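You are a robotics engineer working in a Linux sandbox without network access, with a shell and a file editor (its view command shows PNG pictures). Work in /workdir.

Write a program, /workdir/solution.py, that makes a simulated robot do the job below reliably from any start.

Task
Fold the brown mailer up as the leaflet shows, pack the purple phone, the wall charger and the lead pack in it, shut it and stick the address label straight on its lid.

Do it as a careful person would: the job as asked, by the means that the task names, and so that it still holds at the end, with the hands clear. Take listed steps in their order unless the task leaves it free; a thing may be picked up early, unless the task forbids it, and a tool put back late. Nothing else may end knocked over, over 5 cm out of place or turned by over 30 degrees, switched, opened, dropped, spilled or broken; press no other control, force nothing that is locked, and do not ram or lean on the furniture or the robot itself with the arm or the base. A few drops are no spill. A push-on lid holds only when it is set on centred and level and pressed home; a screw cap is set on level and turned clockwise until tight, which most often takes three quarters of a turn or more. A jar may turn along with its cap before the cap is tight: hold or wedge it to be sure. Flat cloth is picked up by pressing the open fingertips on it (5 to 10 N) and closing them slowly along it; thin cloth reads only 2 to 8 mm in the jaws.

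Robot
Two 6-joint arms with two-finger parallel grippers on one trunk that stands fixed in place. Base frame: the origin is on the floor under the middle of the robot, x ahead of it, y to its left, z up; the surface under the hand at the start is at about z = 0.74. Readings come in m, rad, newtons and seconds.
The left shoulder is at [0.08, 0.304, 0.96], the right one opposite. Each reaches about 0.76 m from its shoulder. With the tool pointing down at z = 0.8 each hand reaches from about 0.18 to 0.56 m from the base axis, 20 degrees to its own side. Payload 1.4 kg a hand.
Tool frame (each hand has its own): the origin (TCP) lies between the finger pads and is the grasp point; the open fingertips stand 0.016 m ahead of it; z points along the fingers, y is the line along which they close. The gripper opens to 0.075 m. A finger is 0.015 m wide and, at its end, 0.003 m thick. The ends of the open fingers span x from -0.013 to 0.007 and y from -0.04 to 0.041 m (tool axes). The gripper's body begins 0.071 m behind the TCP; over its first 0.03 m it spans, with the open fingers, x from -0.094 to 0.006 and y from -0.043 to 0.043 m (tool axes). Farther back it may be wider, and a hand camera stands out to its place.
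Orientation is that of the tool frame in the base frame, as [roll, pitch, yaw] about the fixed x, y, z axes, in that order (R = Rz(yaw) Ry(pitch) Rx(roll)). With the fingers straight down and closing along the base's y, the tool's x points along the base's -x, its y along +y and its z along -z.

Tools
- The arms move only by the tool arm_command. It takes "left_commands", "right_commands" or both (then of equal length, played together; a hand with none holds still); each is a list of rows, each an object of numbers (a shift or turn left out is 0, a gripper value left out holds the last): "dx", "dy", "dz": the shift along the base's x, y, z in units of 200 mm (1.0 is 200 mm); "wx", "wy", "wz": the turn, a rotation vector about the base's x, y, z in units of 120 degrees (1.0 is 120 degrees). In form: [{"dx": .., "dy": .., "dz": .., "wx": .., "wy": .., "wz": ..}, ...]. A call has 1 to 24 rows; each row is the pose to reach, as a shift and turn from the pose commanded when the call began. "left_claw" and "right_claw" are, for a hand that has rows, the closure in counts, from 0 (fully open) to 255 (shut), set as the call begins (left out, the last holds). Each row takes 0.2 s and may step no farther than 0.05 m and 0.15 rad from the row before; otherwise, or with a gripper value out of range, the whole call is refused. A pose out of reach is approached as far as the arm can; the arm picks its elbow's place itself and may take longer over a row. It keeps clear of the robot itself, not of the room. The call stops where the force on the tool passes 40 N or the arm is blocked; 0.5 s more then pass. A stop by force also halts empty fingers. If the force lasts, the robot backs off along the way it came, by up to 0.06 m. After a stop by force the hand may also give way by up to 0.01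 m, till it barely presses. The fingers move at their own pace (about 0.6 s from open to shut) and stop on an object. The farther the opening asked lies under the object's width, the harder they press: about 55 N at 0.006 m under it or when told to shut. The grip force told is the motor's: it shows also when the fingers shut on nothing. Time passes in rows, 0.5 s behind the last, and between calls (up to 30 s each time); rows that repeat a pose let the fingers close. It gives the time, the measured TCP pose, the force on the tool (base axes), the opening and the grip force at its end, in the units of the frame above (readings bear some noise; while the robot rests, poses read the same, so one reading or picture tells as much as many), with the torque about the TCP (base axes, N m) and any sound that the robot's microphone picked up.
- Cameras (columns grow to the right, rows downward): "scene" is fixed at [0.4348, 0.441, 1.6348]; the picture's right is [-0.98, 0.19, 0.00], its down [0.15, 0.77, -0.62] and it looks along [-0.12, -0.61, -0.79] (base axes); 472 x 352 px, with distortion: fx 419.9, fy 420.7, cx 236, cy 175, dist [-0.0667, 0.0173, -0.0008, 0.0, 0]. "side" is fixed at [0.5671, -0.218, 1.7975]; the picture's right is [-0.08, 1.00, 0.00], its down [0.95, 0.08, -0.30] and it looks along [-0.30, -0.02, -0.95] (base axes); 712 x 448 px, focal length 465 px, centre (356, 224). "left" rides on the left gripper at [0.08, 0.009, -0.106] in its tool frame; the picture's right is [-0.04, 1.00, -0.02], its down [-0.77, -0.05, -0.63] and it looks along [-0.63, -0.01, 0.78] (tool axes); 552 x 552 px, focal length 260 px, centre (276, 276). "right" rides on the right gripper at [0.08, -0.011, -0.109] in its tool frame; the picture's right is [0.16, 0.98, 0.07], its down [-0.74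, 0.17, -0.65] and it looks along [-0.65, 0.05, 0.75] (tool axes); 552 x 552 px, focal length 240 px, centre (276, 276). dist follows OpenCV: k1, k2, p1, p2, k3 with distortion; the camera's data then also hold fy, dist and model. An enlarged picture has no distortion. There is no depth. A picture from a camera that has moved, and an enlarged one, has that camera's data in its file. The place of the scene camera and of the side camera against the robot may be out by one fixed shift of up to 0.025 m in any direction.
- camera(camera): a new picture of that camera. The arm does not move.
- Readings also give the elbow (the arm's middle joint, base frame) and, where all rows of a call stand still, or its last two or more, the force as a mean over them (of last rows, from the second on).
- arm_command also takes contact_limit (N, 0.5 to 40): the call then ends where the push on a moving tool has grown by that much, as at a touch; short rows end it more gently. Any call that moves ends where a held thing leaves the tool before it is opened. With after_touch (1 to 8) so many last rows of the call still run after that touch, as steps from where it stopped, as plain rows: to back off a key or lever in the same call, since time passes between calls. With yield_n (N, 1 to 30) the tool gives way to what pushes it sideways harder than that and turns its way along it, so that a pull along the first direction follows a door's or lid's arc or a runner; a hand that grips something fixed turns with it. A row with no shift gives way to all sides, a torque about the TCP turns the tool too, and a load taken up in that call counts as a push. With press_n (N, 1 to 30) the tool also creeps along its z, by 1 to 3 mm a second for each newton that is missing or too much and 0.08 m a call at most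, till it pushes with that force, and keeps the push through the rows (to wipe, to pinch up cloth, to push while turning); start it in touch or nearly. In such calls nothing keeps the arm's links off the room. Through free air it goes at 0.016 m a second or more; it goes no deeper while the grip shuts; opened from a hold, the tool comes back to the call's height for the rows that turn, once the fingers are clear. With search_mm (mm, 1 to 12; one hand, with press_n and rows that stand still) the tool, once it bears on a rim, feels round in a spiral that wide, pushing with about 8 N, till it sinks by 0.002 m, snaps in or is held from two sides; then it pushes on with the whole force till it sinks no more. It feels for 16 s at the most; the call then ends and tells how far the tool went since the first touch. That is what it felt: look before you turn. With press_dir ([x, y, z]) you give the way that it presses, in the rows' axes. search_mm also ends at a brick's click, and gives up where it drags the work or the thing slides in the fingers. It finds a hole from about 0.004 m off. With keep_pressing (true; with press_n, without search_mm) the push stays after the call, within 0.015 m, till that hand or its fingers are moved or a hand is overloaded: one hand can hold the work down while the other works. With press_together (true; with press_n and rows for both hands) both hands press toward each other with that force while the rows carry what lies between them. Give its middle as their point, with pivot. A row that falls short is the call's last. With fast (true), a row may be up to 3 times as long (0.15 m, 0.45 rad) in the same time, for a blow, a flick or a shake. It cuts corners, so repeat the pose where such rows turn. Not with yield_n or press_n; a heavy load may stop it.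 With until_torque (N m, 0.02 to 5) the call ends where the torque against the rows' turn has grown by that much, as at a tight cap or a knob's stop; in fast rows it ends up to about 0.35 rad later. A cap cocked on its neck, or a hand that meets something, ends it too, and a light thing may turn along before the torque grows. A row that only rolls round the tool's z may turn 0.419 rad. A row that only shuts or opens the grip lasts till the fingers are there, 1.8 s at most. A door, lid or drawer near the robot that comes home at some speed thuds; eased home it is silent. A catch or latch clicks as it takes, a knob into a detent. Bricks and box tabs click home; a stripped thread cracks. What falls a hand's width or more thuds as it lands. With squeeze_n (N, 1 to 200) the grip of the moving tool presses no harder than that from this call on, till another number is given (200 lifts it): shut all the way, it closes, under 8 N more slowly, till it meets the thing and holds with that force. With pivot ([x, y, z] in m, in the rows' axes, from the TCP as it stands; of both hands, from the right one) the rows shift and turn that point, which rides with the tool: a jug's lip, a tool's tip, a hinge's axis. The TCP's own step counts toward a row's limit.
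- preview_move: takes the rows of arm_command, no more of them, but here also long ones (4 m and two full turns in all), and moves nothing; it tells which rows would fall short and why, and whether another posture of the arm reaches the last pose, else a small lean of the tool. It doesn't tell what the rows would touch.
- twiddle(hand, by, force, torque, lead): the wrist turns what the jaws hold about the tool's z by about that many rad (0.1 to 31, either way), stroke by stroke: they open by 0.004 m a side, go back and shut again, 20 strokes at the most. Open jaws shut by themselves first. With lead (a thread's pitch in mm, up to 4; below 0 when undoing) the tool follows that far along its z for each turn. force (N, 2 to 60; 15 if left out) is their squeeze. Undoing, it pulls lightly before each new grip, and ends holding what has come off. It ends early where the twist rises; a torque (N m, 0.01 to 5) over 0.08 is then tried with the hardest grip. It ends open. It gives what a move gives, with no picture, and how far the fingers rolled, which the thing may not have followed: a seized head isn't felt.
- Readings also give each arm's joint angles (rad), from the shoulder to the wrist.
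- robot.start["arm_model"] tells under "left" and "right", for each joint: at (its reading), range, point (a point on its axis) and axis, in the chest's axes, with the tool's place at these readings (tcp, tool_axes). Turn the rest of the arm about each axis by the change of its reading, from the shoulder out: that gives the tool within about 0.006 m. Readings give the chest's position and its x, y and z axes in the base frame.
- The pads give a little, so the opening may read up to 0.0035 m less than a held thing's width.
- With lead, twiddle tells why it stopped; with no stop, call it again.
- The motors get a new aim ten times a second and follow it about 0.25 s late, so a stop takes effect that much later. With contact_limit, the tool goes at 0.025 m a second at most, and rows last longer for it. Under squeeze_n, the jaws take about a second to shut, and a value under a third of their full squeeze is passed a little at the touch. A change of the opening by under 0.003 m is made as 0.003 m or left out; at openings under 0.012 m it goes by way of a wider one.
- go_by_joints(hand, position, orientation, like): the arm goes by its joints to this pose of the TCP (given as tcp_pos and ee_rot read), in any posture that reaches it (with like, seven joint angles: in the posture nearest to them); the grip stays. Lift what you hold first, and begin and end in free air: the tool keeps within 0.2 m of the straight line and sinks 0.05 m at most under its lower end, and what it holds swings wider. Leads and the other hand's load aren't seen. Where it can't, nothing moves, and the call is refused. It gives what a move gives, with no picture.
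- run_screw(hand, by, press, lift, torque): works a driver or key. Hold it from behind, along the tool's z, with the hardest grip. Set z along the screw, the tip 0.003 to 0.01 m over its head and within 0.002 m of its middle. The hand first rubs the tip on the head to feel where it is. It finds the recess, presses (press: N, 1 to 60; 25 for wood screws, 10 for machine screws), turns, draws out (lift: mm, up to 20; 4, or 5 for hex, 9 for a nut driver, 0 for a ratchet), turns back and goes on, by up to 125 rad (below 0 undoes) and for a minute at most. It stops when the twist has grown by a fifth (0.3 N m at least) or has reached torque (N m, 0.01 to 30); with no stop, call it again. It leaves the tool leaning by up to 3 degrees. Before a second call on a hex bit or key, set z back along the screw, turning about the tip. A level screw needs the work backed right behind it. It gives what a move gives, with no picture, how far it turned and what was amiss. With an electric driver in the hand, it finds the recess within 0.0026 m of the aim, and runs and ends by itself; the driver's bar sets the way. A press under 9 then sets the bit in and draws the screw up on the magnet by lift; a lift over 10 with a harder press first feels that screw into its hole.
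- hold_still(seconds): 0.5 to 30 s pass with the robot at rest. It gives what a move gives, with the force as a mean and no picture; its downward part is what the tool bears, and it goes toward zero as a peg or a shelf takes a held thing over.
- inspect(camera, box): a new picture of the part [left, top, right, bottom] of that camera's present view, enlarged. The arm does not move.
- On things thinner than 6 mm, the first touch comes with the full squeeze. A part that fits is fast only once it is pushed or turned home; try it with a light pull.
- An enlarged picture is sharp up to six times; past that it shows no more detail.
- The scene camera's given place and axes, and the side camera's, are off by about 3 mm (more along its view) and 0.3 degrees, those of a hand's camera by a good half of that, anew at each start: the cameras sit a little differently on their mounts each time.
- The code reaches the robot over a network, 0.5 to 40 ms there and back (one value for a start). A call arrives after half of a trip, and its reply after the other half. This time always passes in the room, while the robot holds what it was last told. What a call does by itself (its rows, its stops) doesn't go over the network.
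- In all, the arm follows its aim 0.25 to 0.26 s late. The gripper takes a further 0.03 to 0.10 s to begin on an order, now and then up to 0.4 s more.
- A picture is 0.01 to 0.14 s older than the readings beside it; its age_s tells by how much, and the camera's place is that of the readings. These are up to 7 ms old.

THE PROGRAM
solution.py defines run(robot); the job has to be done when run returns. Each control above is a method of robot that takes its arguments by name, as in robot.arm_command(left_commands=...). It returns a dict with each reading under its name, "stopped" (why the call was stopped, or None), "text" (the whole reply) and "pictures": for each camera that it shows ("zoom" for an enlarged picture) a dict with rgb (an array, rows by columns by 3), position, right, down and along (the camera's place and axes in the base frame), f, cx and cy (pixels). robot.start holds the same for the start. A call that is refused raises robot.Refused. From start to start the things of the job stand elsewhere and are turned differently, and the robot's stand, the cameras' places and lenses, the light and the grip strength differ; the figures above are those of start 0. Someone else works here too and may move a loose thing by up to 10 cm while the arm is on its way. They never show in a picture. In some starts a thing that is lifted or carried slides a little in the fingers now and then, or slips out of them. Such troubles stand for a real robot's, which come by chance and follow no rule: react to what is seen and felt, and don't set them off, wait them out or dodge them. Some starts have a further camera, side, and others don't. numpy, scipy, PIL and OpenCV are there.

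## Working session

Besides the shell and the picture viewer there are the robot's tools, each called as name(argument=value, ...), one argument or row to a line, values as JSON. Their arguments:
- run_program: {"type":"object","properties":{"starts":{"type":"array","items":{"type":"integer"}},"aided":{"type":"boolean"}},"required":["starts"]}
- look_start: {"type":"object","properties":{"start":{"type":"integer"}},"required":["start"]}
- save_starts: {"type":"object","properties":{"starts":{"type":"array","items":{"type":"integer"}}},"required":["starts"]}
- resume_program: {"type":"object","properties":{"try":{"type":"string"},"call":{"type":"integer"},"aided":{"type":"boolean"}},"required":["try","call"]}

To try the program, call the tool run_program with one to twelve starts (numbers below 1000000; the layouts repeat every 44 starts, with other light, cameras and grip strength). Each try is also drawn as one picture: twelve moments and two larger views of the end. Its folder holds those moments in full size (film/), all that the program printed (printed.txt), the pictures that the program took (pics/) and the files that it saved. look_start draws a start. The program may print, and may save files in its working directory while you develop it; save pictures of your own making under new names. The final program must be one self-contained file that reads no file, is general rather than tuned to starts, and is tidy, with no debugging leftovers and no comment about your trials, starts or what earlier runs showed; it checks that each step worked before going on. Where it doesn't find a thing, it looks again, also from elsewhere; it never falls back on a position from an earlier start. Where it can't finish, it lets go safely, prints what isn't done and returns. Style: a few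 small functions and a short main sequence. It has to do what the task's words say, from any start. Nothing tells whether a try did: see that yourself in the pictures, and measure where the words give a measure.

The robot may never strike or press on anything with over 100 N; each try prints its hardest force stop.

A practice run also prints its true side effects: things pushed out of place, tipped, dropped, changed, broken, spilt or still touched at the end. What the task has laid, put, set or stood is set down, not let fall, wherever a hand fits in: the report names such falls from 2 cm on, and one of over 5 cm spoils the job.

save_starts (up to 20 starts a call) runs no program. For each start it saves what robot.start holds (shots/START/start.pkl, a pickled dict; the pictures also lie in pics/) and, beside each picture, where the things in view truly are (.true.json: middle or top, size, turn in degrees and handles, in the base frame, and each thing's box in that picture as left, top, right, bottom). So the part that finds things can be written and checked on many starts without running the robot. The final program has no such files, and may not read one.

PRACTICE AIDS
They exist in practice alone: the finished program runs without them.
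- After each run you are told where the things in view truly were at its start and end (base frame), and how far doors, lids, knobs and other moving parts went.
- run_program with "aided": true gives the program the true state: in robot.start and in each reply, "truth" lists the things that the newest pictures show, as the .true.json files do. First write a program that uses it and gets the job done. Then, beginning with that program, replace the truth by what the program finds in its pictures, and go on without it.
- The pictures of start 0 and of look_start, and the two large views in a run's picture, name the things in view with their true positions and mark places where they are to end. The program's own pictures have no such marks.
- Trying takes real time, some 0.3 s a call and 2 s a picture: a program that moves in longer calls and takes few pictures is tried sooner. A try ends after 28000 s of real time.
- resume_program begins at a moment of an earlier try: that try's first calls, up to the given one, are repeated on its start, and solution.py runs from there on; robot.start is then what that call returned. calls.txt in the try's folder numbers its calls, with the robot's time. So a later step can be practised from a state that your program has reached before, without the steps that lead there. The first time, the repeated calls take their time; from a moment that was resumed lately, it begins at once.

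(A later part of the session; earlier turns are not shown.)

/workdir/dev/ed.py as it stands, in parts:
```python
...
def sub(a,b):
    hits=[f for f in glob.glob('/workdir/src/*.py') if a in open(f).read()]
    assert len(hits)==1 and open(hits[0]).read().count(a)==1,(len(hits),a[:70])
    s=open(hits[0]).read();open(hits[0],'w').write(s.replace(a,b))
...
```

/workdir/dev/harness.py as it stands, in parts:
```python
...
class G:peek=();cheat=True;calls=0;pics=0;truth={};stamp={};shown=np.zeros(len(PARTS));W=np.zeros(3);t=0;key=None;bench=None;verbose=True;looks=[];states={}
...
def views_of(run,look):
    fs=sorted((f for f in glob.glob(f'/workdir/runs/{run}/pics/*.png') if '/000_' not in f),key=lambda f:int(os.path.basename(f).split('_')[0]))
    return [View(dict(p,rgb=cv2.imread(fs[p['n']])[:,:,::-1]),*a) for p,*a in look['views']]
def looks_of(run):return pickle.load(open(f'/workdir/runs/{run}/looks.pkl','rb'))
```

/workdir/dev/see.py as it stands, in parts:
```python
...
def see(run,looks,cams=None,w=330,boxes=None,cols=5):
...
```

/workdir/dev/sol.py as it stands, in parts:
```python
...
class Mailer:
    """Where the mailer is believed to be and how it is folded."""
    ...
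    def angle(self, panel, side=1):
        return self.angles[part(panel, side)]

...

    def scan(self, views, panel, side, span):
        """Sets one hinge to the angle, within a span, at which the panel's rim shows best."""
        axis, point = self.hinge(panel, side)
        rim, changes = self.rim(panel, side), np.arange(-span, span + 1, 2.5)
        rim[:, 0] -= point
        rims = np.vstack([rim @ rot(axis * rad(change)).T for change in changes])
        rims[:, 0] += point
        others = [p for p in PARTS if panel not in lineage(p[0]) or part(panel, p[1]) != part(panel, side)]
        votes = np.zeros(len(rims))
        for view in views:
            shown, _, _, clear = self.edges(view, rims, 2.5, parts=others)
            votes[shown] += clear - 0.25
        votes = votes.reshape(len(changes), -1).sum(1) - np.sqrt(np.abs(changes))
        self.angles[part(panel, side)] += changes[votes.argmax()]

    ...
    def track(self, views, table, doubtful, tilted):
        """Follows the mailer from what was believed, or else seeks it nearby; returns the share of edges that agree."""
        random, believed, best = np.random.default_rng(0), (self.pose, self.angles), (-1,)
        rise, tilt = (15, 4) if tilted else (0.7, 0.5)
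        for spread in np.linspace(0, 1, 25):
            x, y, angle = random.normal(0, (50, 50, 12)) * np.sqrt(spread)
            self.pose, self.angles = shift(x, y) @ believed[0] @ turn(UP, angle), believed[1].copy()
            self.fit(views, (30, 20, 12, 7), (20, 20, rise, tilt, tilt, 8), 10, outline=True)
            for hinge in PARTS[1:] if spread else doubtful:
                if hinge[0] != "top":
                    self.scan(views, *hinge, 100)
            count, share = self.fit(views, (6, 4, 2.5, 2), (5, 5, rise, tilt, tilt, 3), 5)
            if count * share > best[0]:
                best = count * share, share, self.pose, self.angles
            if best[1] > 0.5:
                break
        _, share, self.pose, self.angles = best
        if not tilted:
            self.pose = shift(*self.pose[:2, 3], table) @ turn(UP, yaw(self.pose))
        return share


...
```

```bash
cd /workdir && ./py <<'E'
from ed import *
sub('''    def scan(self, views, panel, side, span):
        """Sets one hinge to the angle, within a span, at which the panel's rim shows best."""''','''    def scan(self, views, panel, side):
        """Sets one hinge to the angle at which the panel's rim shows best."""''')
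sub("np.arange(-span, span + 1, 2.5)","np.arange(-40, 116, 2.5) - self.angle(panel, side)")
sub("self.scan(views, *hinge, 100)","self.scan(views, *hinge)")
E
./build; cat > dev/retrack.py <<'E'
import sys;sys.path.insert(0,'/workdir/dev')
from harness import *
import harness,io,contextlib
harness.keep=lambda *a,**k:None
def one(run,i,l):
    G.truth,G.W=l['truth'],l['W'];G.looks=[l];G.cheat=False
    b=Mailer(*l['box']);v=views_of(run,l);s=io.StringIO()
    with contextlib.redirect_stdout(s):b.track(v,*l['args'])
    return s.getvalue().split(':',1)[1].strip()
if __name__=='__main__':
  for a in sys.argv[1:]:
    run,*pat=a.split(':')
    for i,l in enumerate(looks_of(run)):
        if l['kind']=='track' and (not pat or re.search(pat[0],l['where']) or pat[0]==str(i)):print(run,i,l['where'][-14:],one(run,i,l))
E
./py dev/retrack.py 075_start1:fold_left 077_start1:fold_left 077_start16:fold_left
```

```text
075_start1 19 old_left/hold7 e1 2 1  q0.79
075_start1 20 ld_left/hold14 e0 2 1 li-4 q0.67
075_start1 21 eft/fold_ear11 e1 2 1 lo+6 li-8 q0.79
075_start1 22 eft/fold_ear11 e1 2 1 lfe+16 lo+5 lt-6 q0.79
075_start1 23 t/raise_side13 e0 2 1 lbe-9 lt-10 li+10 q0.83
075_start1 24 ft/hold_back_8 e-0 2 1  q0.81
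075_start1 25 _left/roll_in9 e1 3 2 lbe+14 lt+56 li+25 q0.60
077_start1 37 old_left/hold7 e1 2 2  q0.81
077_start1 38 ld_left/hold14 e-0 1 1  q0.59
077_start1 39 eft/fold_ear11 e-0 2 1 lbe-4 q0.78
077_start1 40 eft/fold_ear11 e-0 3 1  q0.76
077_start1 41 t/raise_side13 e0 2 1 lfe-6 lbe-10 lt-25 li+24 q0.76
077_start1 42 ft/hold_back_8 e0 2 1 lbe-6 q0.83
```

```bash
cd /workdir && ./do "raise_back_wall;fold_left_side;fold_right_side;pack;fold_wings;fold_tuck;shut_lid;stick_label" cheat "roll_in hold_back"
```

```text
(no output)
```

resume_program(
  try="077_start1",
  call=258,
  aided=true,
)

```text
start 1: the program ran to its end; ended at 519 s after 149 calls; force stops 0; side effects: mailer right back ear is still touched; mailer left side is still touched; mailer left inner is still touched; mailer left dust is still touched; picture: runs/079_start1/film.png
truly, at the start (base frame, m): brown mailer middle [0.315, 0.036, 0.747], turned -91.0 degrees; purple phone middle [0.376, 0.336, 0.754], turned 58.0 degrees; brown mailer inside top [0.319, 0.036, 0.748], turned -91.0 degrees; wall charger middle [0.566, 0.234, 0.754], turned -128.0 degrees; lead pack middle [0.496, 0.357, 0.754], turned 136.0 degrees; address label middle [0.469, -0.295, 0.821], turned -100.0 degrees; brown mailer right front ear middle [0.228, -0.076, 0.747], turned to -0.0 degrees (shut 90.0, open 0.0); brown mailer front wall middle [0.229, 0.037, 0.747], turned to 0.0 degrees (shut 90.0, open 0.0); brown mailer right outer wall middle [0.314, -0.086, 0.747], turned to -0.0 degrees (shut 90.0, open 0.0); brown mailer right wall top middle [0.313, -0.12, 0.747], turned to 0.0 degrees (shut 90.0, open 0.0); brown mailer left inner wall middle [0.317, 0.224, 0.747], turned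 to 0.0 degrees (shut 90.0, open 0.0); brown mailer left wall top middle [0.317, 0.191, 0.747], turned to 0.0 degrees (shut 90.0, open 0.0); brown mailer right inner wall middle [0.313, -0.152, 0.747], turned to 0.0 degrees (shut 90.0, open 0.0); brown mailer left outer wall middle [0.317, 0.158, 0.747], turned to -0.0 degrees (shut 90.0, open 0.0); brown mailer right back ear middle [0.399, -0.078, 0.747], turned to 0.0 degrees (shut 90.0, open 0.0); brown mailer back wall middle [0.402, 0.035, 0.747], turned to -0.0 degrees (shut 90.0, open 0.0)
truly, at the end (base frame, m): brown mailer middle [0.352, 0.037, 0.755], turned -85.0 degrees; purple phone middle [0.376, 0.336, 0.754], turned 58.0 degrees; brown mailer inside top [0.356, 0.037, 0.757], turned -85.0 degrees; wall charger middle [0.566, 0.234, 0.754], turned -128.0 degrees; lead pack middle [0.496, 0.357, 0.754], turned 136.0 degrees; address label middle [0.469, -0.295, 0.821], turned -100.0 degrees; brown mailer left wall top middle [0.336, 0.13, 0.818], turned to 60.7 degrees (shut 90.0, open 0.0); brown mailer left inner wall middle [0.34, 0.102, 0.805], turned to 63.3 degrees (shut 90.0, open 0.0); brown mailer right back ear middle [0.407, -0.071, 0.791], turned to 14.3 degrees (shut 90.0, open 0.0); brown mailer left outer wall middle [0.34, 0.13, 0.786], turned to 85.3 degrees (shut 90.0, open 0.0); brown mailer left back ear middle [0.373, 0.128, 0.79], turned to 89.1 degrees (shut 90.0, open 0.0); brown mailer left front ear middle [0.309, 0.122, 0.781], turned to 89.6 degrees (shut 90.0, open 0.0); brown mailer right wall top middle [0.364, -0.118, 0.755], turned to 0.9 degrees (shut 90.0, open 0.0); brown mailer right outer wall middle [0.362, -0.084, 0.755], turned to 0.3 degrees (shut 90.0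, open 0.0); brown mailer left lid wing middle [0.382, 0.129, 0.884], turned to 72.6 degrees (shut 90.0, open 0.0); brown mailer right inner wall middle [0.367, -0.15, 0.756], turned to 0.9 degrees (shut 90.0, open 0.0)
truly, parts that move: brown mailer right front ear turns from 90 (shut) to 0 (open) degrees: -0 at the start, -11 to -0 on the way, -11 at the end; brown mailer front wall turns from 90 (shut) to 0 (open) degrees: 0 at the start, 0 to 91.9 on the way, 90.9 at the end; brown mailer right outer wall turns from 90 (shut) to 0 (open) degrees: -0 at the start, -0 to 3.3 on the way, 0.3 at the end; brown mailer right wall top turns from 90 (shut) to 0 (open) degrees: 0 at the start, 0 to 1.3 on the way, 0.9 at the end; brown mailer left inner wall turns from 90 (shut) to 0 (open) degrees: 0 at the start, 0 to 77.5 on the way, 63.3 at the end; brown mailer left wall top turns from 90 (shut) to 0 (open) degrees: 0 at the start, 0 to 73.7 on the way, 60.7 at the end; brown mailer right inner wall turns from 90 (shut) to 0 (open) degrees: 0 at the start, 0 to 1.1 on the way, 0.9 at the end; brown mailer left outer wall turns from 90 (shut) to 0 (open) degrees: -0 at the start, -1.3 to 90.4 on the way, 85.3 at the end
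```

```bash
cd /workdir && ./last; ./last 1 298 420
```

```text
## 079_start1: raise_back#299 
TROUBLE 406 the left side wall did not click in
#298 raise_back24 [380 -10 -89] B=82 lbe=-11 |l g30/0 f0 0 0 p-125 67 33
#299 raise_back24 |l g30/0 f0 -1 0 p-148 79 65
#303 raise_back25 LOOK5 [380 -10 -89] : e1 1 1 q0.77
== #299 raise_back_wall t383 [380 -10 -89] 
#308 hold7 LOOK6 [380 -10 -89] : e1 2 1 q0.76
#309 hold8 rbe=-5 |r g40/0 f0 0 0 p57 -55 45
#310 hold9 [381 -10 -89] |r g2/52 f-1 0 -1 p57 -55 46
#311 hold12 [380 -2 -91] |r g2/52 f1 0 0 p56 -56 45
#312 hold13 |r g2/52 f0 0 -12 p58 -58 44
#316 hold14 LOOK7 [380 -2 -91] : e1 2 1 q0.69
#319 fold_ear7 [382 -9 -93] B=76 lbe=137 lw=60 |l g0/40 f1 1 -1 p-64 31 26
#320 fold_ear9 B=69 lbe=146 |l g0/40 f0 0 -1 p-58 41 34
#321 fold_ear9 [382 -8 -93] lbe=143 |l g0/40 f-1 -1 1 p-56 36 30
#322 fold_ear10 lbe=83 |l g0/40 f1 0 -1 p-128 10 83
#326 fold_ear11 LOOK8 [382 -8 -93] : e1 1 1 lw-41 li-4 q0.65
#328 fold_ear7 lfe=156 |l g0/39 f-1 0 2 p-53 -34 25
#329 fold_ear9 |l g0/40 f1 -1 -2 p-58 -35 24
#330 fold_ear9 lfe=161 |l g0/39 f-1 0 2 p-53 -38 25
#331 fold_ear10 lfe=93 |l g0/40 f1 0 0 p-120 -18 84
#335 fold_ear11 LOOK9 [382 -8 -93] : e1 3 2 lfe+17 li-5 q0.83
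#337 raise_side5 [379 -7 -92 t7] F=83 ro=3 |r g2/52 f-1 0 0 p62 -56 43
#338 raise_side6 [380 -7 -92 t8] lo=3 |l g0/40 f-2 -1 1 p-195 -5 -3
#339 raise_side7 [371 -8 -92] lo=10 lt=8 li=8 |r g2/52 f-6 3 -20 p58 -57 44
#340 raise_side8 lo=51 |l g0/40 f-2 -2 2 p-156 6 85
#341 raise_side9 lbe=91 lo=90 |l g66/0 f-1 0 1 p-117 5 91
#342 raise_side10 [373 -5 -92] F=92 lbe=97 lt=50 li=28 |r g2/52 f-3 1 -15 p58 -53 44|l g66/0 f0 0 -3 p-82 2 71
#346 raise_side13 LOOK10 [373 -5 -92] : e0 1 1 lbe-14 lt-10 li+10 q0.78
#348 steer5 [386 19 -105] |l g66/0 f0 -1 -1 p-84 2 73|r g2/52 f-1 1 -3 p57 -54 45
#352 steer7 LOOK11 [386 19 -105] : e0 2 1 q0.82
#354 hold_back_4 |r g2/52 f0 0 -1 p57 -55 45
#356 hold_back_4 [386 18 -105] |r g30/0 f0 0 0 p57 -56 44
#358 hold_back_4 |r g30/0 f2 -1 2 p91 -50 78
#365 hold_back_6 LOOK12 [386 18 -105] : e-0 2 1 q0.82
#367 hold_back_7 [387 22 -101] |r g45/0 f0 0 -1 p121 57 38
#369 hold_back_8 [384 28 -101] rbe=4 lbe=91 rw=-4 |r g1/51 f0 0 -1 p125 61 38
#371 hold_back_10 [377 30 -102] lw=56 lt=66 li=20 |r g1/52 f-4 3 -10 p126 57 37
#373 roll_in6 [378 30 -102] lw=78 lt=69 li=49 |l g50/1 f1 0 -2 p-69 11 43
#375 roll_in6 [380 31 -104] rbe=1 lw=85 li=68 |l g33/8 f2 5 -9 p-78 13 39
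#377 roll_in6 [388 32 -107] rbe=-2 rw=-10 li=73 |l g33/51 f2 6 -11 p-78 15 36
#379 roll_in6 [394 32 -109] rw=-4 lt=72 li=76 |l g33/52 f2 6 -10 p-80 16 33
#381 roll_in6 [396 32 -109] rw=-0 ro=0 |l g33/52 f2 9 -16 p-79 15 27
#383 roll_in6 [396 32 -110] |l g33/52 f2 10 -21 p-79 12 24
#385 roll_in7 |l g33/51 f1 3 -4 p-82 15 29
#387 roll_in7 |l g33/22 f1 2 -2 p-79 15 28
#389 roll_in7 |l g33/22 f1 0 -1 p-81 15 29
#391 roll_in8 [371 38 -94 t5] rbe=8 lw=74 lo=87 lt=63 li=65 |l g33/22 f1 2 4 p-81 1 54
#395 roll_in9 LOOK13 [370 38 -94 t5] : e2 1 1 lfe-10 lbe+7 lw-16 lt+27 li+12 q0.50
#397 roll_in12 [350 33 -84 t4] rbe=17 |l g33/51 f-2 2 2 p-82 16 53
#399 roll_in13 [343 35 -86 t2] li=68 |l g33/51 f-3 1 -3 p-83 16 45
#401 roll_in14 [348 40 -84 t8] lt=59 li=61 |l g33/51 f-2 1 7 p-83 12 58
#403 roll_in12 [350 39 -86 t5] lt=62 |l g33/50 f-1 2 2 p-83 13 52
#405 roll_in13 [341 39 -87 t2] rbe=13 lt=65 li=70 |l g33/51 f-2 3 -13 p-85 9 42
#407 roll_in14 [350 44 -86 t8] lfe=90 lt=61 li=63 |l g33/51 f-2 1 8 p-85 4 56
TROUBLE 406 the left side wall did not click in
```

```bash
cd /workdir && cat dev/see.py; ./py dev/see.py 079_start1 10,13 0,1,2,3 400; grep -n -i -B1 -A12 "def roll\|def erect\|def lroll\|def ear(" dev/steps.py | head -120
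```

```text
# ./py dev/see.py RUN look,look [cams] [width]: the looks' pictures with the true (green) model drawn on
from harness import *
def overlay(v,box,im,col,k):
    for p in PARTS:
        P=box.rim(*p)[:,0];ok=box.trace(v.eye,P,PARTS)[0]<3
        for x in v.project(P[ok]):cv2.circle(im,tuple(np.int32((x+.5)*k*16)),12,col,-1,cv2.LINE_AA,4)
def see(run,looks,cams=None,w=330,boxes=None,cols=5):
    run=glob.glob(f'/workdir/runs/{run}*')[0].split('/')[-1];L=looks_of(run);ims=[]
    for i in looks:
        for j,v in enumerate(views_of(run,L[i])):
            if cams and str(j) not in cams:continue
            im=np.uint8(np.clip((v.rgb-8)/255,0,1)**.8*255)[:,:,::-1];k=w/max(im.shape[:2]);im=cv2.resize(im,None,fx=k,fy=k,interpolation=cv2.INTER_AREA)
            if boxes:overlay(v,boxes[i],im,(0,0,255),k)
            ims.append(np.pad(im,((0,w-im.shape[0]),(0,w-im.shape[1]),(0,0))))
    cols=min(cols,len(ims));ims+=[0*ims[0]]*(-len(ims)%cols);cv2.imwrite('/tmp/m.png',np.vstack([np.hstack(ims[i:i+cols]) for i in range(0,len(ims),cols)]))
if __name__=='__main__':a=sys.argv+[None]*3;see(a[1],eval(a[2]+','),a[3],int(a[4] or 330),cols=int(a[5] or 4))
83-    go(rig,{A:H@shift(z=-60)},**{A.name+'_claw':claw(40)});rig.move({A:[H]});rig.grip(A,0);rig.move({A:[(H,down(12))]});S('hold',A)
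84:def ear(rig,S,side,which,held=False):
85-    A=rig.arms[side>0];B=seen(rig,S);c=A.name+'_claw'
86-    if which=='back':H=[B@mirror(fold('back ear',85,e)@pinch(122,99,t,-90)@shift(z=10),side) for e,t in((0,30),(30,30),(60,32),(90,36),(112,41),(129,45))]
87-    else:H=[B@mirror(fold('front ear',86,e)@pinch(118,-94,-t,-90),side) for e,t in((10,65),(45,90),(75,115),(90,118),(115,118),(140,112))]
88-    if not held:
89-        go(rig,{A:H[0]@shift(z=-55)},**{c:claw(40)});rig.move({A:H[:1]});rig.grip(A,0);S('pinch',A)
90-    rig.move({A:H[1:]},settle=18);S('ear',A)
91-    rig.move({A:[H[4],H[3]]});rig.grip(A,25);rig.move({A:[A.goal@shift(z=-50),shift(z=30)@A.goal@shift(z=-50)]});S('off')
92:def rollpose(B,side):
93-    def H(p,lean,gap=0,back=37):return B@mirror(shift(*p)@turn(Y_AXIS,lean)@hand((0,0,0),-90,back,-90)@shift(y=-gap/2),side)
94-    return H,lambda o,t,z=-1.5:apply(fold('inner',o,t,t),(197,-5,z))
95:def roll(rig,S,side):
96-    A=rig.arms[side>0];O=rig.arms[side<0];B=seen(rig,S);c=A.name+'_claw';G=O.goal;H,Q=rollpose(B,side)
97-    rig.move({O:[B@turn(Y_AXIS,-6*side,(-(219 if side<0 else 92)*side,0,0))@inv(B)@G],A:[shift(y=-60*side,z=20)@A.goal]});go(rig,{A:H((250,-5,80),55)},**{c:252})
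98-    rig.move({A:[H((240,-5,25),55),H((195,-5,14),55)]});S('under',A)
99-    rig.move({O:[(B@fold('front',-5)@inv(B)@G,down(12))]});S('down',A,O);B=seen(rig,S);H,Q=rollpose(B,side)
100-    rig.move({A:[H(Q(o,t,-5),l) for o,t,l in((28,9,52),(50,7,35))]});S('up',A)
101-    rig.move({A:[H(Q(68,6,-2),28,66),H(Q(88,8,-2),25,66)]},speed=120,**{c:claw(66)});S('up',A)
102-    rig.move({O:[(B@fold('front',4)@inv(B)@G,down(12))],A:[H(Q(90,14,-2),22,66),(H(Q(90,28,-1),15,66),down(1)),(H(Q(90,38,0),8,66),down(2))]});S('over',A)
103:def erect(rig,S):
104-    L,R=rig.arms;rig.B=shift(y=70)@seen(rig,S)
105-    rig.move({L:[(L.goal,down(1.5)),(shift(y=70)@L.goal,down(1.5))],R:[(R.goal,down(1)),(shift(y=70)@R.goal,down(1))]},speed=40,settle=2);S('moved',L,R);B=seen(rig,S)
106-    E=lambda w,e,t=34:B@fold('back ear',w,e)@pinch(122,97,t,-90)@shift(z=8)
107-    rig.grip(R,25);rig.move({R:[R.goal@shift(z=-60),B@shift(130,-10,60)@inv(B)@R.goal]},speed=150,settle=0);peek(rig,S,'',B,(0,56,55))
108-    go(rig,{R:E(76,0)@shift(z=-50)},right_claw=claw(45));rig.move({R:[E(76,0)]});rig.grip(R,0);S('at',L,R);peek(rig,S,'',B,(0,56,55))
109-    rig.move({R:[(frame(E(95,0)[:3,:3],E(90,0)[:3,3]),down(5))]},speed=30,settle=3);S('erect',L,R);peek(rig,S,'',B,(0,56,55))
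110-def finish(rig,S,side):
111-    A=rig.arms[side>0];O=rig.arms[side<0];B=seen(rig,S);c=A.name+'_claw';H,Q=rollpose(B,side)
112-    for u,v,z,g,l,f,b in((72,0,46,50,0,2,37),(78,6,38,32,-3,3,40),(83,12,32,20,-5,4,43),(86,16,26,13,-5,6,45),(87,16,18,11,-5,9,45),(88,16,10,10,-3,14,45)):
113-        rig.move({A:[(H((u,v,z),l,0,b),down(f))]},settle=3,speed=30,**{c:claw(g)});S('shut',A)
114-    rig.robot.camera(camera=A.name)
115-    rig.move({A:[A.pose]});rig.grip(A,30);S('open',A)
--
117-def left(rig,S):hold(rig,S,1);ear(rig,S,-1,'back',True);ear(rig,S,-1,'front')
118:def rolll(rig,S):roll(rig,S,-1)
119-def finl(rig,S):finish(rig,S,-1)
120-def home(rig,S,side=-1):
121-    A=rig.arms[side>0];B=seen(rig,S);c=A.name+'_claw';H,Q=rollpose(B,side)
122-    rig.move({A:[H((88.4,0,75),0)]});rig.move({A:[H((88.4,0,72),0)]},settle=3,**{c:252})
123-    for f in(8,18):rig.move({A:[(H((88.4,0,65),0),down(f))]},speed=20,settle=2);S('home',A)
124-    rig.move({A:[H((88.4,0,75),0)]});S('off');peek(rig,S,'',B,(0,56,55),(0,-56,55))
125-def right(rig,S):
126-    L,R=rig.arms;B=seen(rig,S);H,Q=rollpose(B,-1)
127-    rig.move({L:[H((88,0,80),0),H((115,0,95),20)]},settle=0);hold(rig,S,-1);B=seen(rig,S)
128-    rig.move({R:[R.goal@shift(z=-50)]},settle=0);sweep(rig,S,1,1);sweep(rig,S,1,-1)
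129-def sweep(rig,S,side,end):
130-    A=rig.arms[side>0];B=seen(rig,S);c=A.name+'_claw'
--
136-    rig.move({A:[P(*w) for w in W[-2:2:-1]]+[P(*W[2]),P(*W[2],50,85)]});S('off');peek(rig,S,'',B,(60,56*end,55))
137:def rollr(rig,S):
138-    O,A=rig.arms;B=seen(rig,S);c=A.name+'_claw';G=O.goal;H,Q=rollpose(B,1)
139-    rig.move({O:[B@turn(Y_AXIS,-7,(-92,0,0))@inv(B)@G],A:[shift(x=-40,y=-100)@A.goal]});go(rig,{A:H((250,-5,80),55)},**{c:252})
140-    rig.move({A:[H((240,-5,25),55),H((195,-5,14),55)]});S('under',A)
141-    rig.move({O:[(G,down(10))]});S('down',A,O);B=seen(rig,S);H,Q=rollpose(B,1)
142-    rig.move({A:[H(Q(o,t,-5),l) for o,t,l in((28,9,52),(50,7,35))]});S('up',A)
143-    rig.move({A:[H(Q(68,6,-2),28,66),H(Q(88,8,-2),25,66)]},speed=120,**{c:claw(66)});S('up',A)
144-    rig.move({A:[H(Q(90,14,-2),22,66),(H(Q(90,28,-1),15,66),down(1)),(H(Q(90,38,0),8,66),down(2)),(H(Q(90,52,0),0,66),down(2))]});S('over',A);S.need('right outer wall',75)
145-def finr(rig,S):finish(rig,S,1)
146-def lidback(rig,S):
147-    L,R=rig.arms;B=seen(rig,S);P=lambda l:B@hand(apply(fold('lid',86,l),(55,215,6)),-140,35,-60)
148-    go(rig,{R:P(30)});rig.move({R:[P(l) for l in(0,-20,-38)]},settle=8);S('lid',R);rig.move({R:[P(10)]});peek(rig,S,'',B,(0,60,55),(0,80,150))
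149-def tuck(rig,S):
```

View /tmp/m.png

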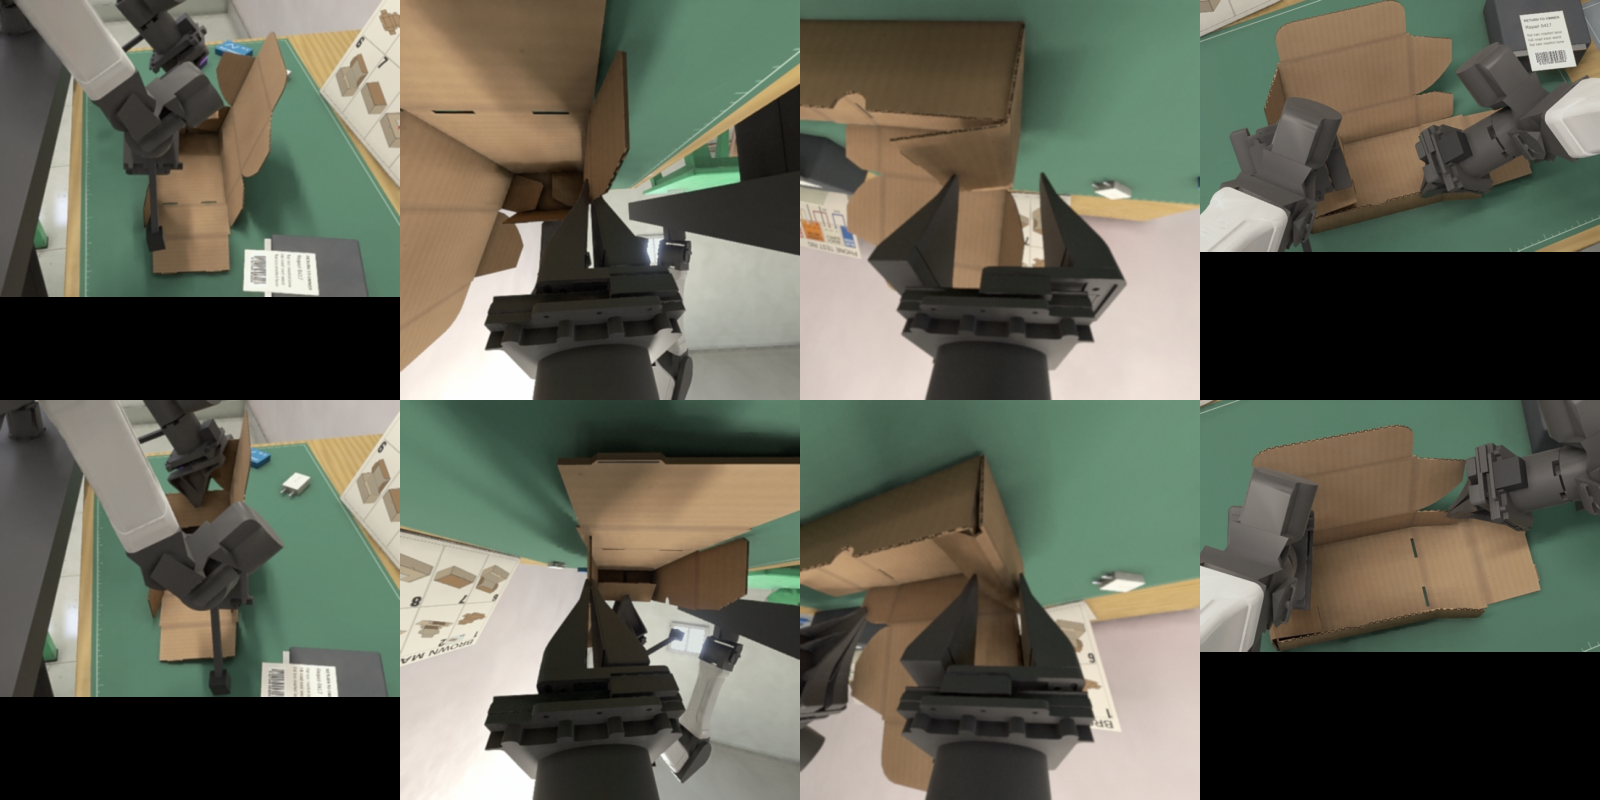

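```bash
cd /workdir; ls runs | tr '\n' ' ' | cut -c1-1500; cat dev/retrack.py >/dev/null; ./py - <<'E'
import sys;sys.path.insert(0,'dev')
from retrack import *
run='079_start1';L=looks_of(run)
for i in (8,9,10,12,13):
    l=L[i];G.truth,G.W=l['truth'],l['W'];G.looks=[l];G.cheat=False
    b=Mailer(*l['box']);b.track(views_of(run,l),*l['args']);print([(SHORT[k],round(a)) for k,a in enumerate(b.angles) if k and abs(a)>4], [SHORT[k] for k in range(1,len(PARTS)) if NAMES[k] not in l['fresh']])
E
```

```text
004_start1 005_start4 006_start4 007_start11 007_start4 007_start8 008_start11 008_start4 008_start8 009_start8 010_start4 011_start11 011_start4 011_start8 012_start4 013_start4 014_start4 015_start11 015_start4 015_start8 016_start4 017_start4 018_start4 018_start8 019_start4 020_start4 021_start4 022_start4 023_start4 024_start4 025_start4 026_start11 026_start8 027_start8 028_start8 029_start8 030_start8 031_start8 032_start11 032_start8 033_start8 034_start8 035_start11 036_start4 037_start4 038_start4 039_start4 040_start4 041_start4 042_start4 043_start4 044_start4 045_start4 046_start4 047_start4 048_start4 049_start4 050_start4 051_start4 052_start4 053_start4 054_start4 055_start4 056_start4 057_start4 058_start4 059_start4 060_start4 061_start4 062_start4 063_start4 064_start4 065_start4 066_start4 067_start4 068_start4 069_start4 070_start4 071_start4 072_start4 073_start1 073_start12 073_start34 073_start7 074_start1 074_start4 075_start1 075_start4 076_start1 076_start16 076_start4 077_start1 077_start16 078_start1 079_start1 
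#0  LOOK0 [382 -8 -93] F=88 B=69 rfe=-11 lfe=-11 rbe=-5 lbe=83 lw=60 : e1 1 1 lw-41 li-4 q0.65
[('F', 88), ('B', 69), ('L', 16), ('T', 4), ('rfe', -11), ('lfe', -11), ('rbe', -5), ('lbe', 83), ('rw', -11), ('lw', 19)] ['B', 'L', 'T', 'rbe', 'rw', 'ri']
#0  LOOK0 [382 -8 -93] lfe=93 : e1 3 2 lfe+17 li-5 q0.83
[('F', 87), ('B', 69), ('rfe', -12), ('lfe', 110), ('rbe', -5), ('lbe', 82), ('lw', 59), ('li', -4)] ['B', 'L', 'T', 'rbe', 'rw', 'ri']
#0  LOOK0 [373 -5 -92] F=92 lbe=97 lo=90 lt=50 li=28 : e0 1 1 lbe-14 lt-10 li+10 q0.78
[('F', 92), ('B', 69), ('rfe', -12), ('lfe', 93), ('lbe', 83), ('lw', 60), ('lo', 92), ('lt', 40), ('li', 38)] ['B', 'L', 'T', 'rbe', 'rw', 'ri']
#0  LOOK0 [386 18 -105] : e-0 2 1  q0.82
[('F', 91), ('B', 69), ('rfe', -11), ('lfe', 93), ('lbe', 97), ('lw', 59), ('lo', 90), ('lt', 51), ('li', 26)] ['F', 'B', 'L', 'T', 'rfe', 'ro']
#0  LOOK0 [370 38 -94 t5] rbe=9 lbe=89 lw=74 lo=87 lt=63 li=65 : e2 1 1 lfe-10 lbe+7 lw-16 lt+27 li+12 q0.50
[('F', 85), ('B', 93), ('L', -12), ('rfe', -11), ('lfe', 83), ('rbe', 7), ('lbe', 97), ('lw', 57), ('lo', 88), ('lt', 89), ('li', 77)] ['F', 'B', 'L', 'T', 'rfe', 'ri']
```

```bash
cd /workdir; ./last 1 0 999 075 | grep -A12 "hold_back_10"; ./last 1 0 999 077 | grep  "fold_ear" | head -12
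```

```text
#312 fold_ear6 go F=86 |l g0/40 f-1 0 0 p-169 76 39
#313 fold_ear7 [386 16 -91 t3] B=76 lbe=145 |l g0/40 f0 0 0 p-52 31 22
#314 fold_ear9 [387 16 -91 t3] |l g0/39 f0 0 0 p-56 34 22
#315 fold_ear9 |l g0/39 f1 1 0 p-55 33 22
#316 fold_ear10 lbe=86 |l g0/40 f0 0 0 p-120 16 80
#320 fold_ear11 LOOK39 [387 16 -91 t3] : e-0 2 1 lbe-4 q0.78
#322 fold_ear7 lfe=155 |l g0/40 f-1 0 2 p-54 -35 23
#323 fold_ear9 |l g0/40 f0 0 -1 p-57 -36 22
#324 fold_ear9 lfe=160 |l g0/39 f-1 0 2 p-53 -39 21
#325 fold_ear10 [387 15 -91 t3] lfe=93 |l g0/40 f1 0 -1 p-122 -18 78
#329 fold_ear11 LOOK40 [387 15 -91 t3] : e-0 3 1 lfe-4 q0.74
```

```bash
cd /workdir && ls runs/052_start4 runs/051_start4| head -20; for r in 050 052 057; do cut -c1-220 runs/${r}_start4/printed.txt | head -22; done; ./last 1 0 999 075 | grep -A22 "raise_side9"
```

```text
runs/051_start4:
calls.txt
film
film.png
log.txt
pics
printed.txt
solution.py
state.pkl

runs/052_start4:
calls.txt
film
film.png
log.txt
pics
printed.txt
solution.py
state.pkl
```

```bash
cd /workdir && for r in 049 050 052 057; do echo $r; cut -c1-200 runs/${r}_start4/log.txt | head -22; done; grep -A22 "raise_side" runs/075_start1/log.txt | tail -22 | cut -c1-150
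```

```text
049
resumed 047_start4 68 0.24
#69 moved g66/0 g2/58: M[389, 45, 743] -87 t0 F=91 lbe=89.3 lfe=89.5 li=71 lw=-14.5 lo=88.4 lt=38.8 rfe=-4.6 |l [-76.6 -4.2 49.4] f[-0.1 -0.5 -0.7] |r [60.3 -54.6 43.4] f[-0. 0.7 -0.5]
 B=71.3 F=88.4 lbe=88.8 lfe=89.4 li=71 lw=-14.5 lo=88.2 lt=39.1 L=13.7 rfe=-4.6
#75 at g66/0 g1/58: M[388, 46, 743] -87 t0 F=87.7 lbe=88.9 lfe=89.3 li=69.5 lo=87.8 lt=40.9 rw=-5.1 |l [-75.5 -4.8 48.9] f[-0.2 -0.4 -0.6] |r [116.8 65.5 36.9] f[-0.7 0.2 -0.3]
 F=87.7 lbe=88.9 lfe=89.3 li=69.5 lo=87.8 lt=40.9 rw=-5.1
#77 erect g66/0 g1/58: M[383, 48, 743] -93 t0 F=87.6 lbe=89.3 lfe=89.3 li=66.3 lo=88 lt=42.8 rbe=-5.8 |l [-73.1 -7.7 48.7] f[-0.2 -0.4 -0.5] |r [116.7 62.1 37.5] f[-3. 2.9 -5.2]
 F=87.6 lbe=89.3 lfe=89.3 li=66.3 lo=88 lt=42.8 rbe=-5.8
#79 in g66/1: M[384, 49, 743] -93 t0 lbe=88.7 lfe=88.7 li=78.2 lo=82.3 lt=43.8 rbe=-5.8 |l [-80.5 -5.8 42.5] f[-1. 0.2 -5.5]
#80 in g66/0: M[384, 49, 743] -93 t0 lbe=88.8 lfe=88.8 li=93.6 lo=83.3 lt=31.2 rbe=-5.8 |l [-80.3 -0.6 38.3] f[-2. 0.1 -6.8] the left forearm leant on something, up to 8 N
#81 shut g5/58: M[389, 53, 745] -94 t2 lbe=90 lfe=89.9 li=127 lo=90.4 lt=52.5 rbe=-6.9 |l [-87.1 -0.5 36. ] f[1.8 0.2 -8.9] the left forearm leant on something, up to 14 N
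#84 open g30/0: M[391, 54, 743] -95 t0 lbe=89.3 lfe=89.3 li=109 lo=88.1 lt=39.3 rbe=-8 rw=-3.2 |l [-85.9 -2. 39.4] f[-0. -0.1 -0.4]
#85 open g30/0: M[391, 54, 743] -96 t0 lbe=89.3 lfe=89.3 li=108 lo=87.9 lt=39.2 rbe=-4.2 |r [119.9 67.2 32.7] f[-0.2 0.7 -0.3]
 lbe=89.3 lfe=89.3 li=108 lo=87.9 lt=39.2 rbe=-4.2
ERR left wall top
050
resumed 046_start4 61 0.21
#64 under g0/44: M[403, -25, 761] -88 t8 F=79.7 lfe=79.8 rbe=-5.9 rfe=-4.6 ro=3.2 |l [-201.1 -16. -3. ] f[-1.1 -0.3 1.2]
#65 down g0/44 g2/58: M[387, -33, 743] -89 t0 F=84.4 lbe=69.1 lfe=79.7 li=4.1 lo=8.1 lt=4.4 rbe=-5.9 rfe=-4.6 |l [-209.3 -2.1 14.6] f[-1. -0.7 1. ] |r [62. -59.1 41.7] f[-7.1 3.2 -19.4]
#66 up g0/44: M[387, -33, 743] -89 t0 F=84.4 lbe=73.7 lfe=82.9 li=6.3 lw=-14.5 lo=50.7 lt=6.8 rfe=-4.6 |l [-155.8 -1.6 87.9] f[0. -0.1 -0.4]
#67 up g66/0: M[387, -33, 743] -89 t0 F=84.4 lbe=89.5 lfe=89.5 li=6.8 lw=-14.5 lo=89.9 lt=7.4 rfe=-4.6 |l [-115. -2.1 94.7] f[-0.3 -0.3 0.2]
#68 over g66/0: M[389, -30, 743] -89 t0 F=91.7 lbe=94.6 lfe=90.2 li=66.3 lw=-14.5 lo=90.5 lt=39.8 rfe=-4.6 |l [-81.4 -4.6 55. ] f[0.5 -0.1 -3.6]
#69 moved g66/0 g2/58: M[388, 44, 743] -87 t0 F=91.6 lbe=91.4 lfe=89.5 li=77.3 lw=-14.5 lo=89.5 lt=35.6 rfe=-4.6 |l [-77.9 -6.1 49. ] f[-0.5 -2. 1.3] |r [60.1 -54.1 43.4] f[-1.1 1.1 -1.8]
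 B=71.1 F=88.4 lbe=90.9 lfe=89.5 li=77.9 lw=-14.5 lo=89.3 lt=35.6 rfe=-4.6
#75 at g66/0 g1/58: M[386, 50, 743] -87 t0 F=87.4 lbe=88.7 lfe=89.3 li=75.1 lo=87.3 lt=38.6 rw=-6.1 |l [-72.1 -6.6 47.6] f[-0.8 -1.9 1.7] |r [120.4 66. 37.7] f[-0.1 -0. 0. ]
 F=87.4 lbe=88.7 lfe=89.3 li=75.1 lo=87.3 lt=38.6 rw=-6.1
#77 erect g66/0 g1/58: M[381, 50, 743] -91 t0 F=87.2 lbe=89.2 lfe=89.2 li=72.9 lo=86.7 lt=41.1 rbe=-3.9 rw=-6.2 |l [-71.6 -6.9 47.4] f[-0.7 -1.9 1.9] |r [121.2 60.6 38.4] f[-2.4 2.4 -4.9]
 F=87.2 lbe=89.2 lfe=89.2 li=72.9 lo=86.7 lt=41.1 rbe=-3.9 rw=-6.2
#79 in g66/2: M[380, 51, 743] -90 t0 lbe=88.9 lfe=88.9 li=97.6 lo=83.7 lt=28.2 rbe=-2.9 rw=-5.9 |l [-80. -5.7 40.2] f[-1.5 0.1 -4.2]
#80 in g66/0: M[380, 52, 743] -90 t0 lbe=89.3 lfe=89.2 li=105 lo=87.2 lt=36 rbe=-3.2 rw=-5.9 |l [-87.7 -8.6 27.5] f[-2.4 -1.2 -0.7]
#81 shut g5/58: M[383, 55, 743] -92 t0 F=87.1 lbe=89.9 lfe=89.9 li=126 lo=90.4 lt=53.5 rbe=-4.5 rw=-6.1 |l [-87.5 -19.3 20.2] f[-0.2 1.7 -2.3]
#84 open g30/0: M[383, 55, 743] -92 t0 F=87.1 lbe=89.5 lfe=89.5 li=119 lo=89.5 lt=44.9 rbe=-4.6 rw=-6.2 |l [-86.9 -19.5 20. ] f[-0.2 0.5 -0.8]
#85 open g30/0: M[385, 65, 743] -91 t0 F=87.1 lbe=89.4 lfe=89.4 li=112 lo=88.6 lt=40.7 rbe=-4.6 |r [135.4 61.8 35.1] f[0.3 0.7 -0.1]
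 F=87.1 lbe=89.4 lfe=89.4 li=112 lo=88.6 lt=40.7 rbe=-4.6
ERR left wall top
052
resumed 051_start4 79 0.09
#80 shut g50/0: M[383, 44, 743] -90 t0 F=87 lbe=89.4 lfe=89 li=53.6 lo=85.4 lt=70.7 rw=-5.2 |l [-74.4 -4.4 43.5] f[-0. 0.6 -2.1]
#81 shut g32/0: M[383, 44, 743] -90 t0 F=87 lbe=89.7 lfe=89.7 li=60.3 lo=90.2 lt=82.6 rw=-5.1 |l [-76.7 -5.1 34.8] f[-0.7 0.4 -2.4]
#82 shut g20/0: M[383, 44, 743] -90 t0 lbe=89.6 lfe=89.6 li=73.4 lo=90.1 lt=91.4 rw=-5.1 |l [-83.9 -6.2 27.6] f[-0.5 0.3 -2.8]
#83 shut g14/9: M[383, 44, 743] -90 t0 lbe=90 lfe=90.4 li=91 lo=90.4 lt=79.9 rw=-5.1 |l [-85.7 -6.1 27.2] f[-0.4 2.6 -8.3]
#84 shut g12/10: M[383, 44, 743] -90 t0 lbe=90.8 lfe=91.1 li=102 lo=90.4 lt=73.9 rw=-5.1 |l [-86.8 -4.4 20.4] f[-0. 2.4 -11.6]
STOP stopped in row 2 (left hand): the held thing left the tool; the commanded pose is now the 
STOP stopped in row 4 (left hand): the held thing left the tool; the commanded pose is now the 
#87 shut g10/2: M[383, 44, 743] -90 t0 lbe=90 lfe=90.1 li=100 lo=90.4 lt=79.9 rw=-5.2 |l [-89.1 -9.9 2.2] f[-0.7 -1. -6.2]
#90 open g30/0: M[383, 43, 743] -90 t0 lbe=89.5 lfe=89.5 li=99.6 lo=89.6 lt=79.6 rw=-5.2 |l [-92. -9.4 4.9] f[0.3 1.3 -2.7]
#91 open g30/0: M[383, 43, 743] -89 t0 lbe=89.5 lfe=89.5 li=99.6 lo=89.6 lt=79.7 |r [117.4 55.5 38.2] f[-2. 2.2 -6.4]
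 lbe=89.5 lfe=89.5 li=99.6 lo=89.6 lt=79.7
057
resumed 056_start4 111 0.15
#113 lid g0/45: M[387, 47, 744] -93 t1 B=87.9 F=87.4 lfe=89.5 li=90.9 lo=89.5 lt=88.4 L=-38.6 rbe=86.4 |r [51.9 114.6 136.6] f[0.1 0.7 0.2]
 L=-17.2
#119 under g0/44: M[392, 49, 762] -93 t7 rfe=93.7 |r [198. -10.6 -3.2] f[-0.4 0.8 0.1]
#120 down g0/45 g2/58: M[388, 51, 744] -92 t1 ri=5.9 ro=11.2 rt=6.3 |r [200.4 -8.1 14.7] f[-0.1 0.1 0.5] |l [-58.6 -58.1 42.6] f[2.3 0.6 -11.4]
#121 up g0/44: M[388, 51, 744] -92 t1 ro=50.4 |r [156.1 -3.2 86.1] f[-0.9 0.9 -1.7]
#122 up g66/0: M[388, 51, 744] -92 t1 ro=90.2 |r [114.3 -4. 94.9] f[-0.4 0.5 -0.9]
#123 over g66/0: M[388, 51, 744] -92 t1 rbe=89.2 ri=12.3 ro=86.2 rt=93.2 |r [75.8 -8.7 54.4] f[0.8 0.6 -2.5]
#124 shut g50/0: M[388, 51, 744] -92 t0 rfe=92 ri=38.8 rt=81.3 |r [70.5 -4.7 43.4] f[0.2 1.1 -2.8]
#125 shut g32/0: M[388, 51, 743] -92 t0 ro=90.3 rt=103 |r [75.9 -2.7 33.7] f[0.6 1.5 -2.6]
#126 shut g20/4: M[388, 51, 743] -92 t0 ri=59 |r [82.6 0. 28.9] f[-0. 3.3 -6.1]
STOP stopped in row 4 (right hand): the held thing left the tool; the commanded pose is now the
#128 shut g13/0: M[389, 51, 743] -91 t0 rfe=89.5 ri=103 rt=74.3 |r [89.1 1.2 19. ] f[0. 1.8 -4.8]
#129 shut g12/0: M[389, 51, 743] -92 t0 ri=93.7 rt=86.7 |r [90. -1.2 9.9] f[0.2 1.9 -5.8]
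  ! heard: click, click
#130 shut g9/0: M[388, 50, 743] -92 t0 |r [88.3 -1.5 3.2] f[1. 1.5 -7.6]
#133 open g30/0: M[388, 50, 743] -92 t0 |r [90.6 -1.7 12.4] f[-1. 2.8 -3.8]
 
#211 fold_left/raise_side13 LOOK23 [372 -3 -92] : e0 2 1 lbe-9 lo+83 lt-12 li-56 q0.77
#221 fold_left/hold_back_8 LOOK24 [384 19 -105] : e-0 2 1  q0.81
#238 fold_left/roll_in9 LOOK25 [405 -5 -104] : e1 3 2 lbe+14 lt+56 li+25 q0.60
TROUBLE 244 the left side wall did not click in
```

```bash
cd /workdir && ./py - <<'E'
import sys;sys.path.insert(0,'dev')
from see import *
o=[]
for r,l in (('075_start1',(20,21)),('077_start1',(38,39)),('079_start1',(7,8))):
    see(r,l,'3',380);o.append(cv2.imread('/tmp/m.png')[:260])
o=[np.vstack([x[:,:380],x[:,380:]]) for x in o];cv2.imwrite('/tmp/m.png',np.hstack(o))
E
```

```text
(no output)
```

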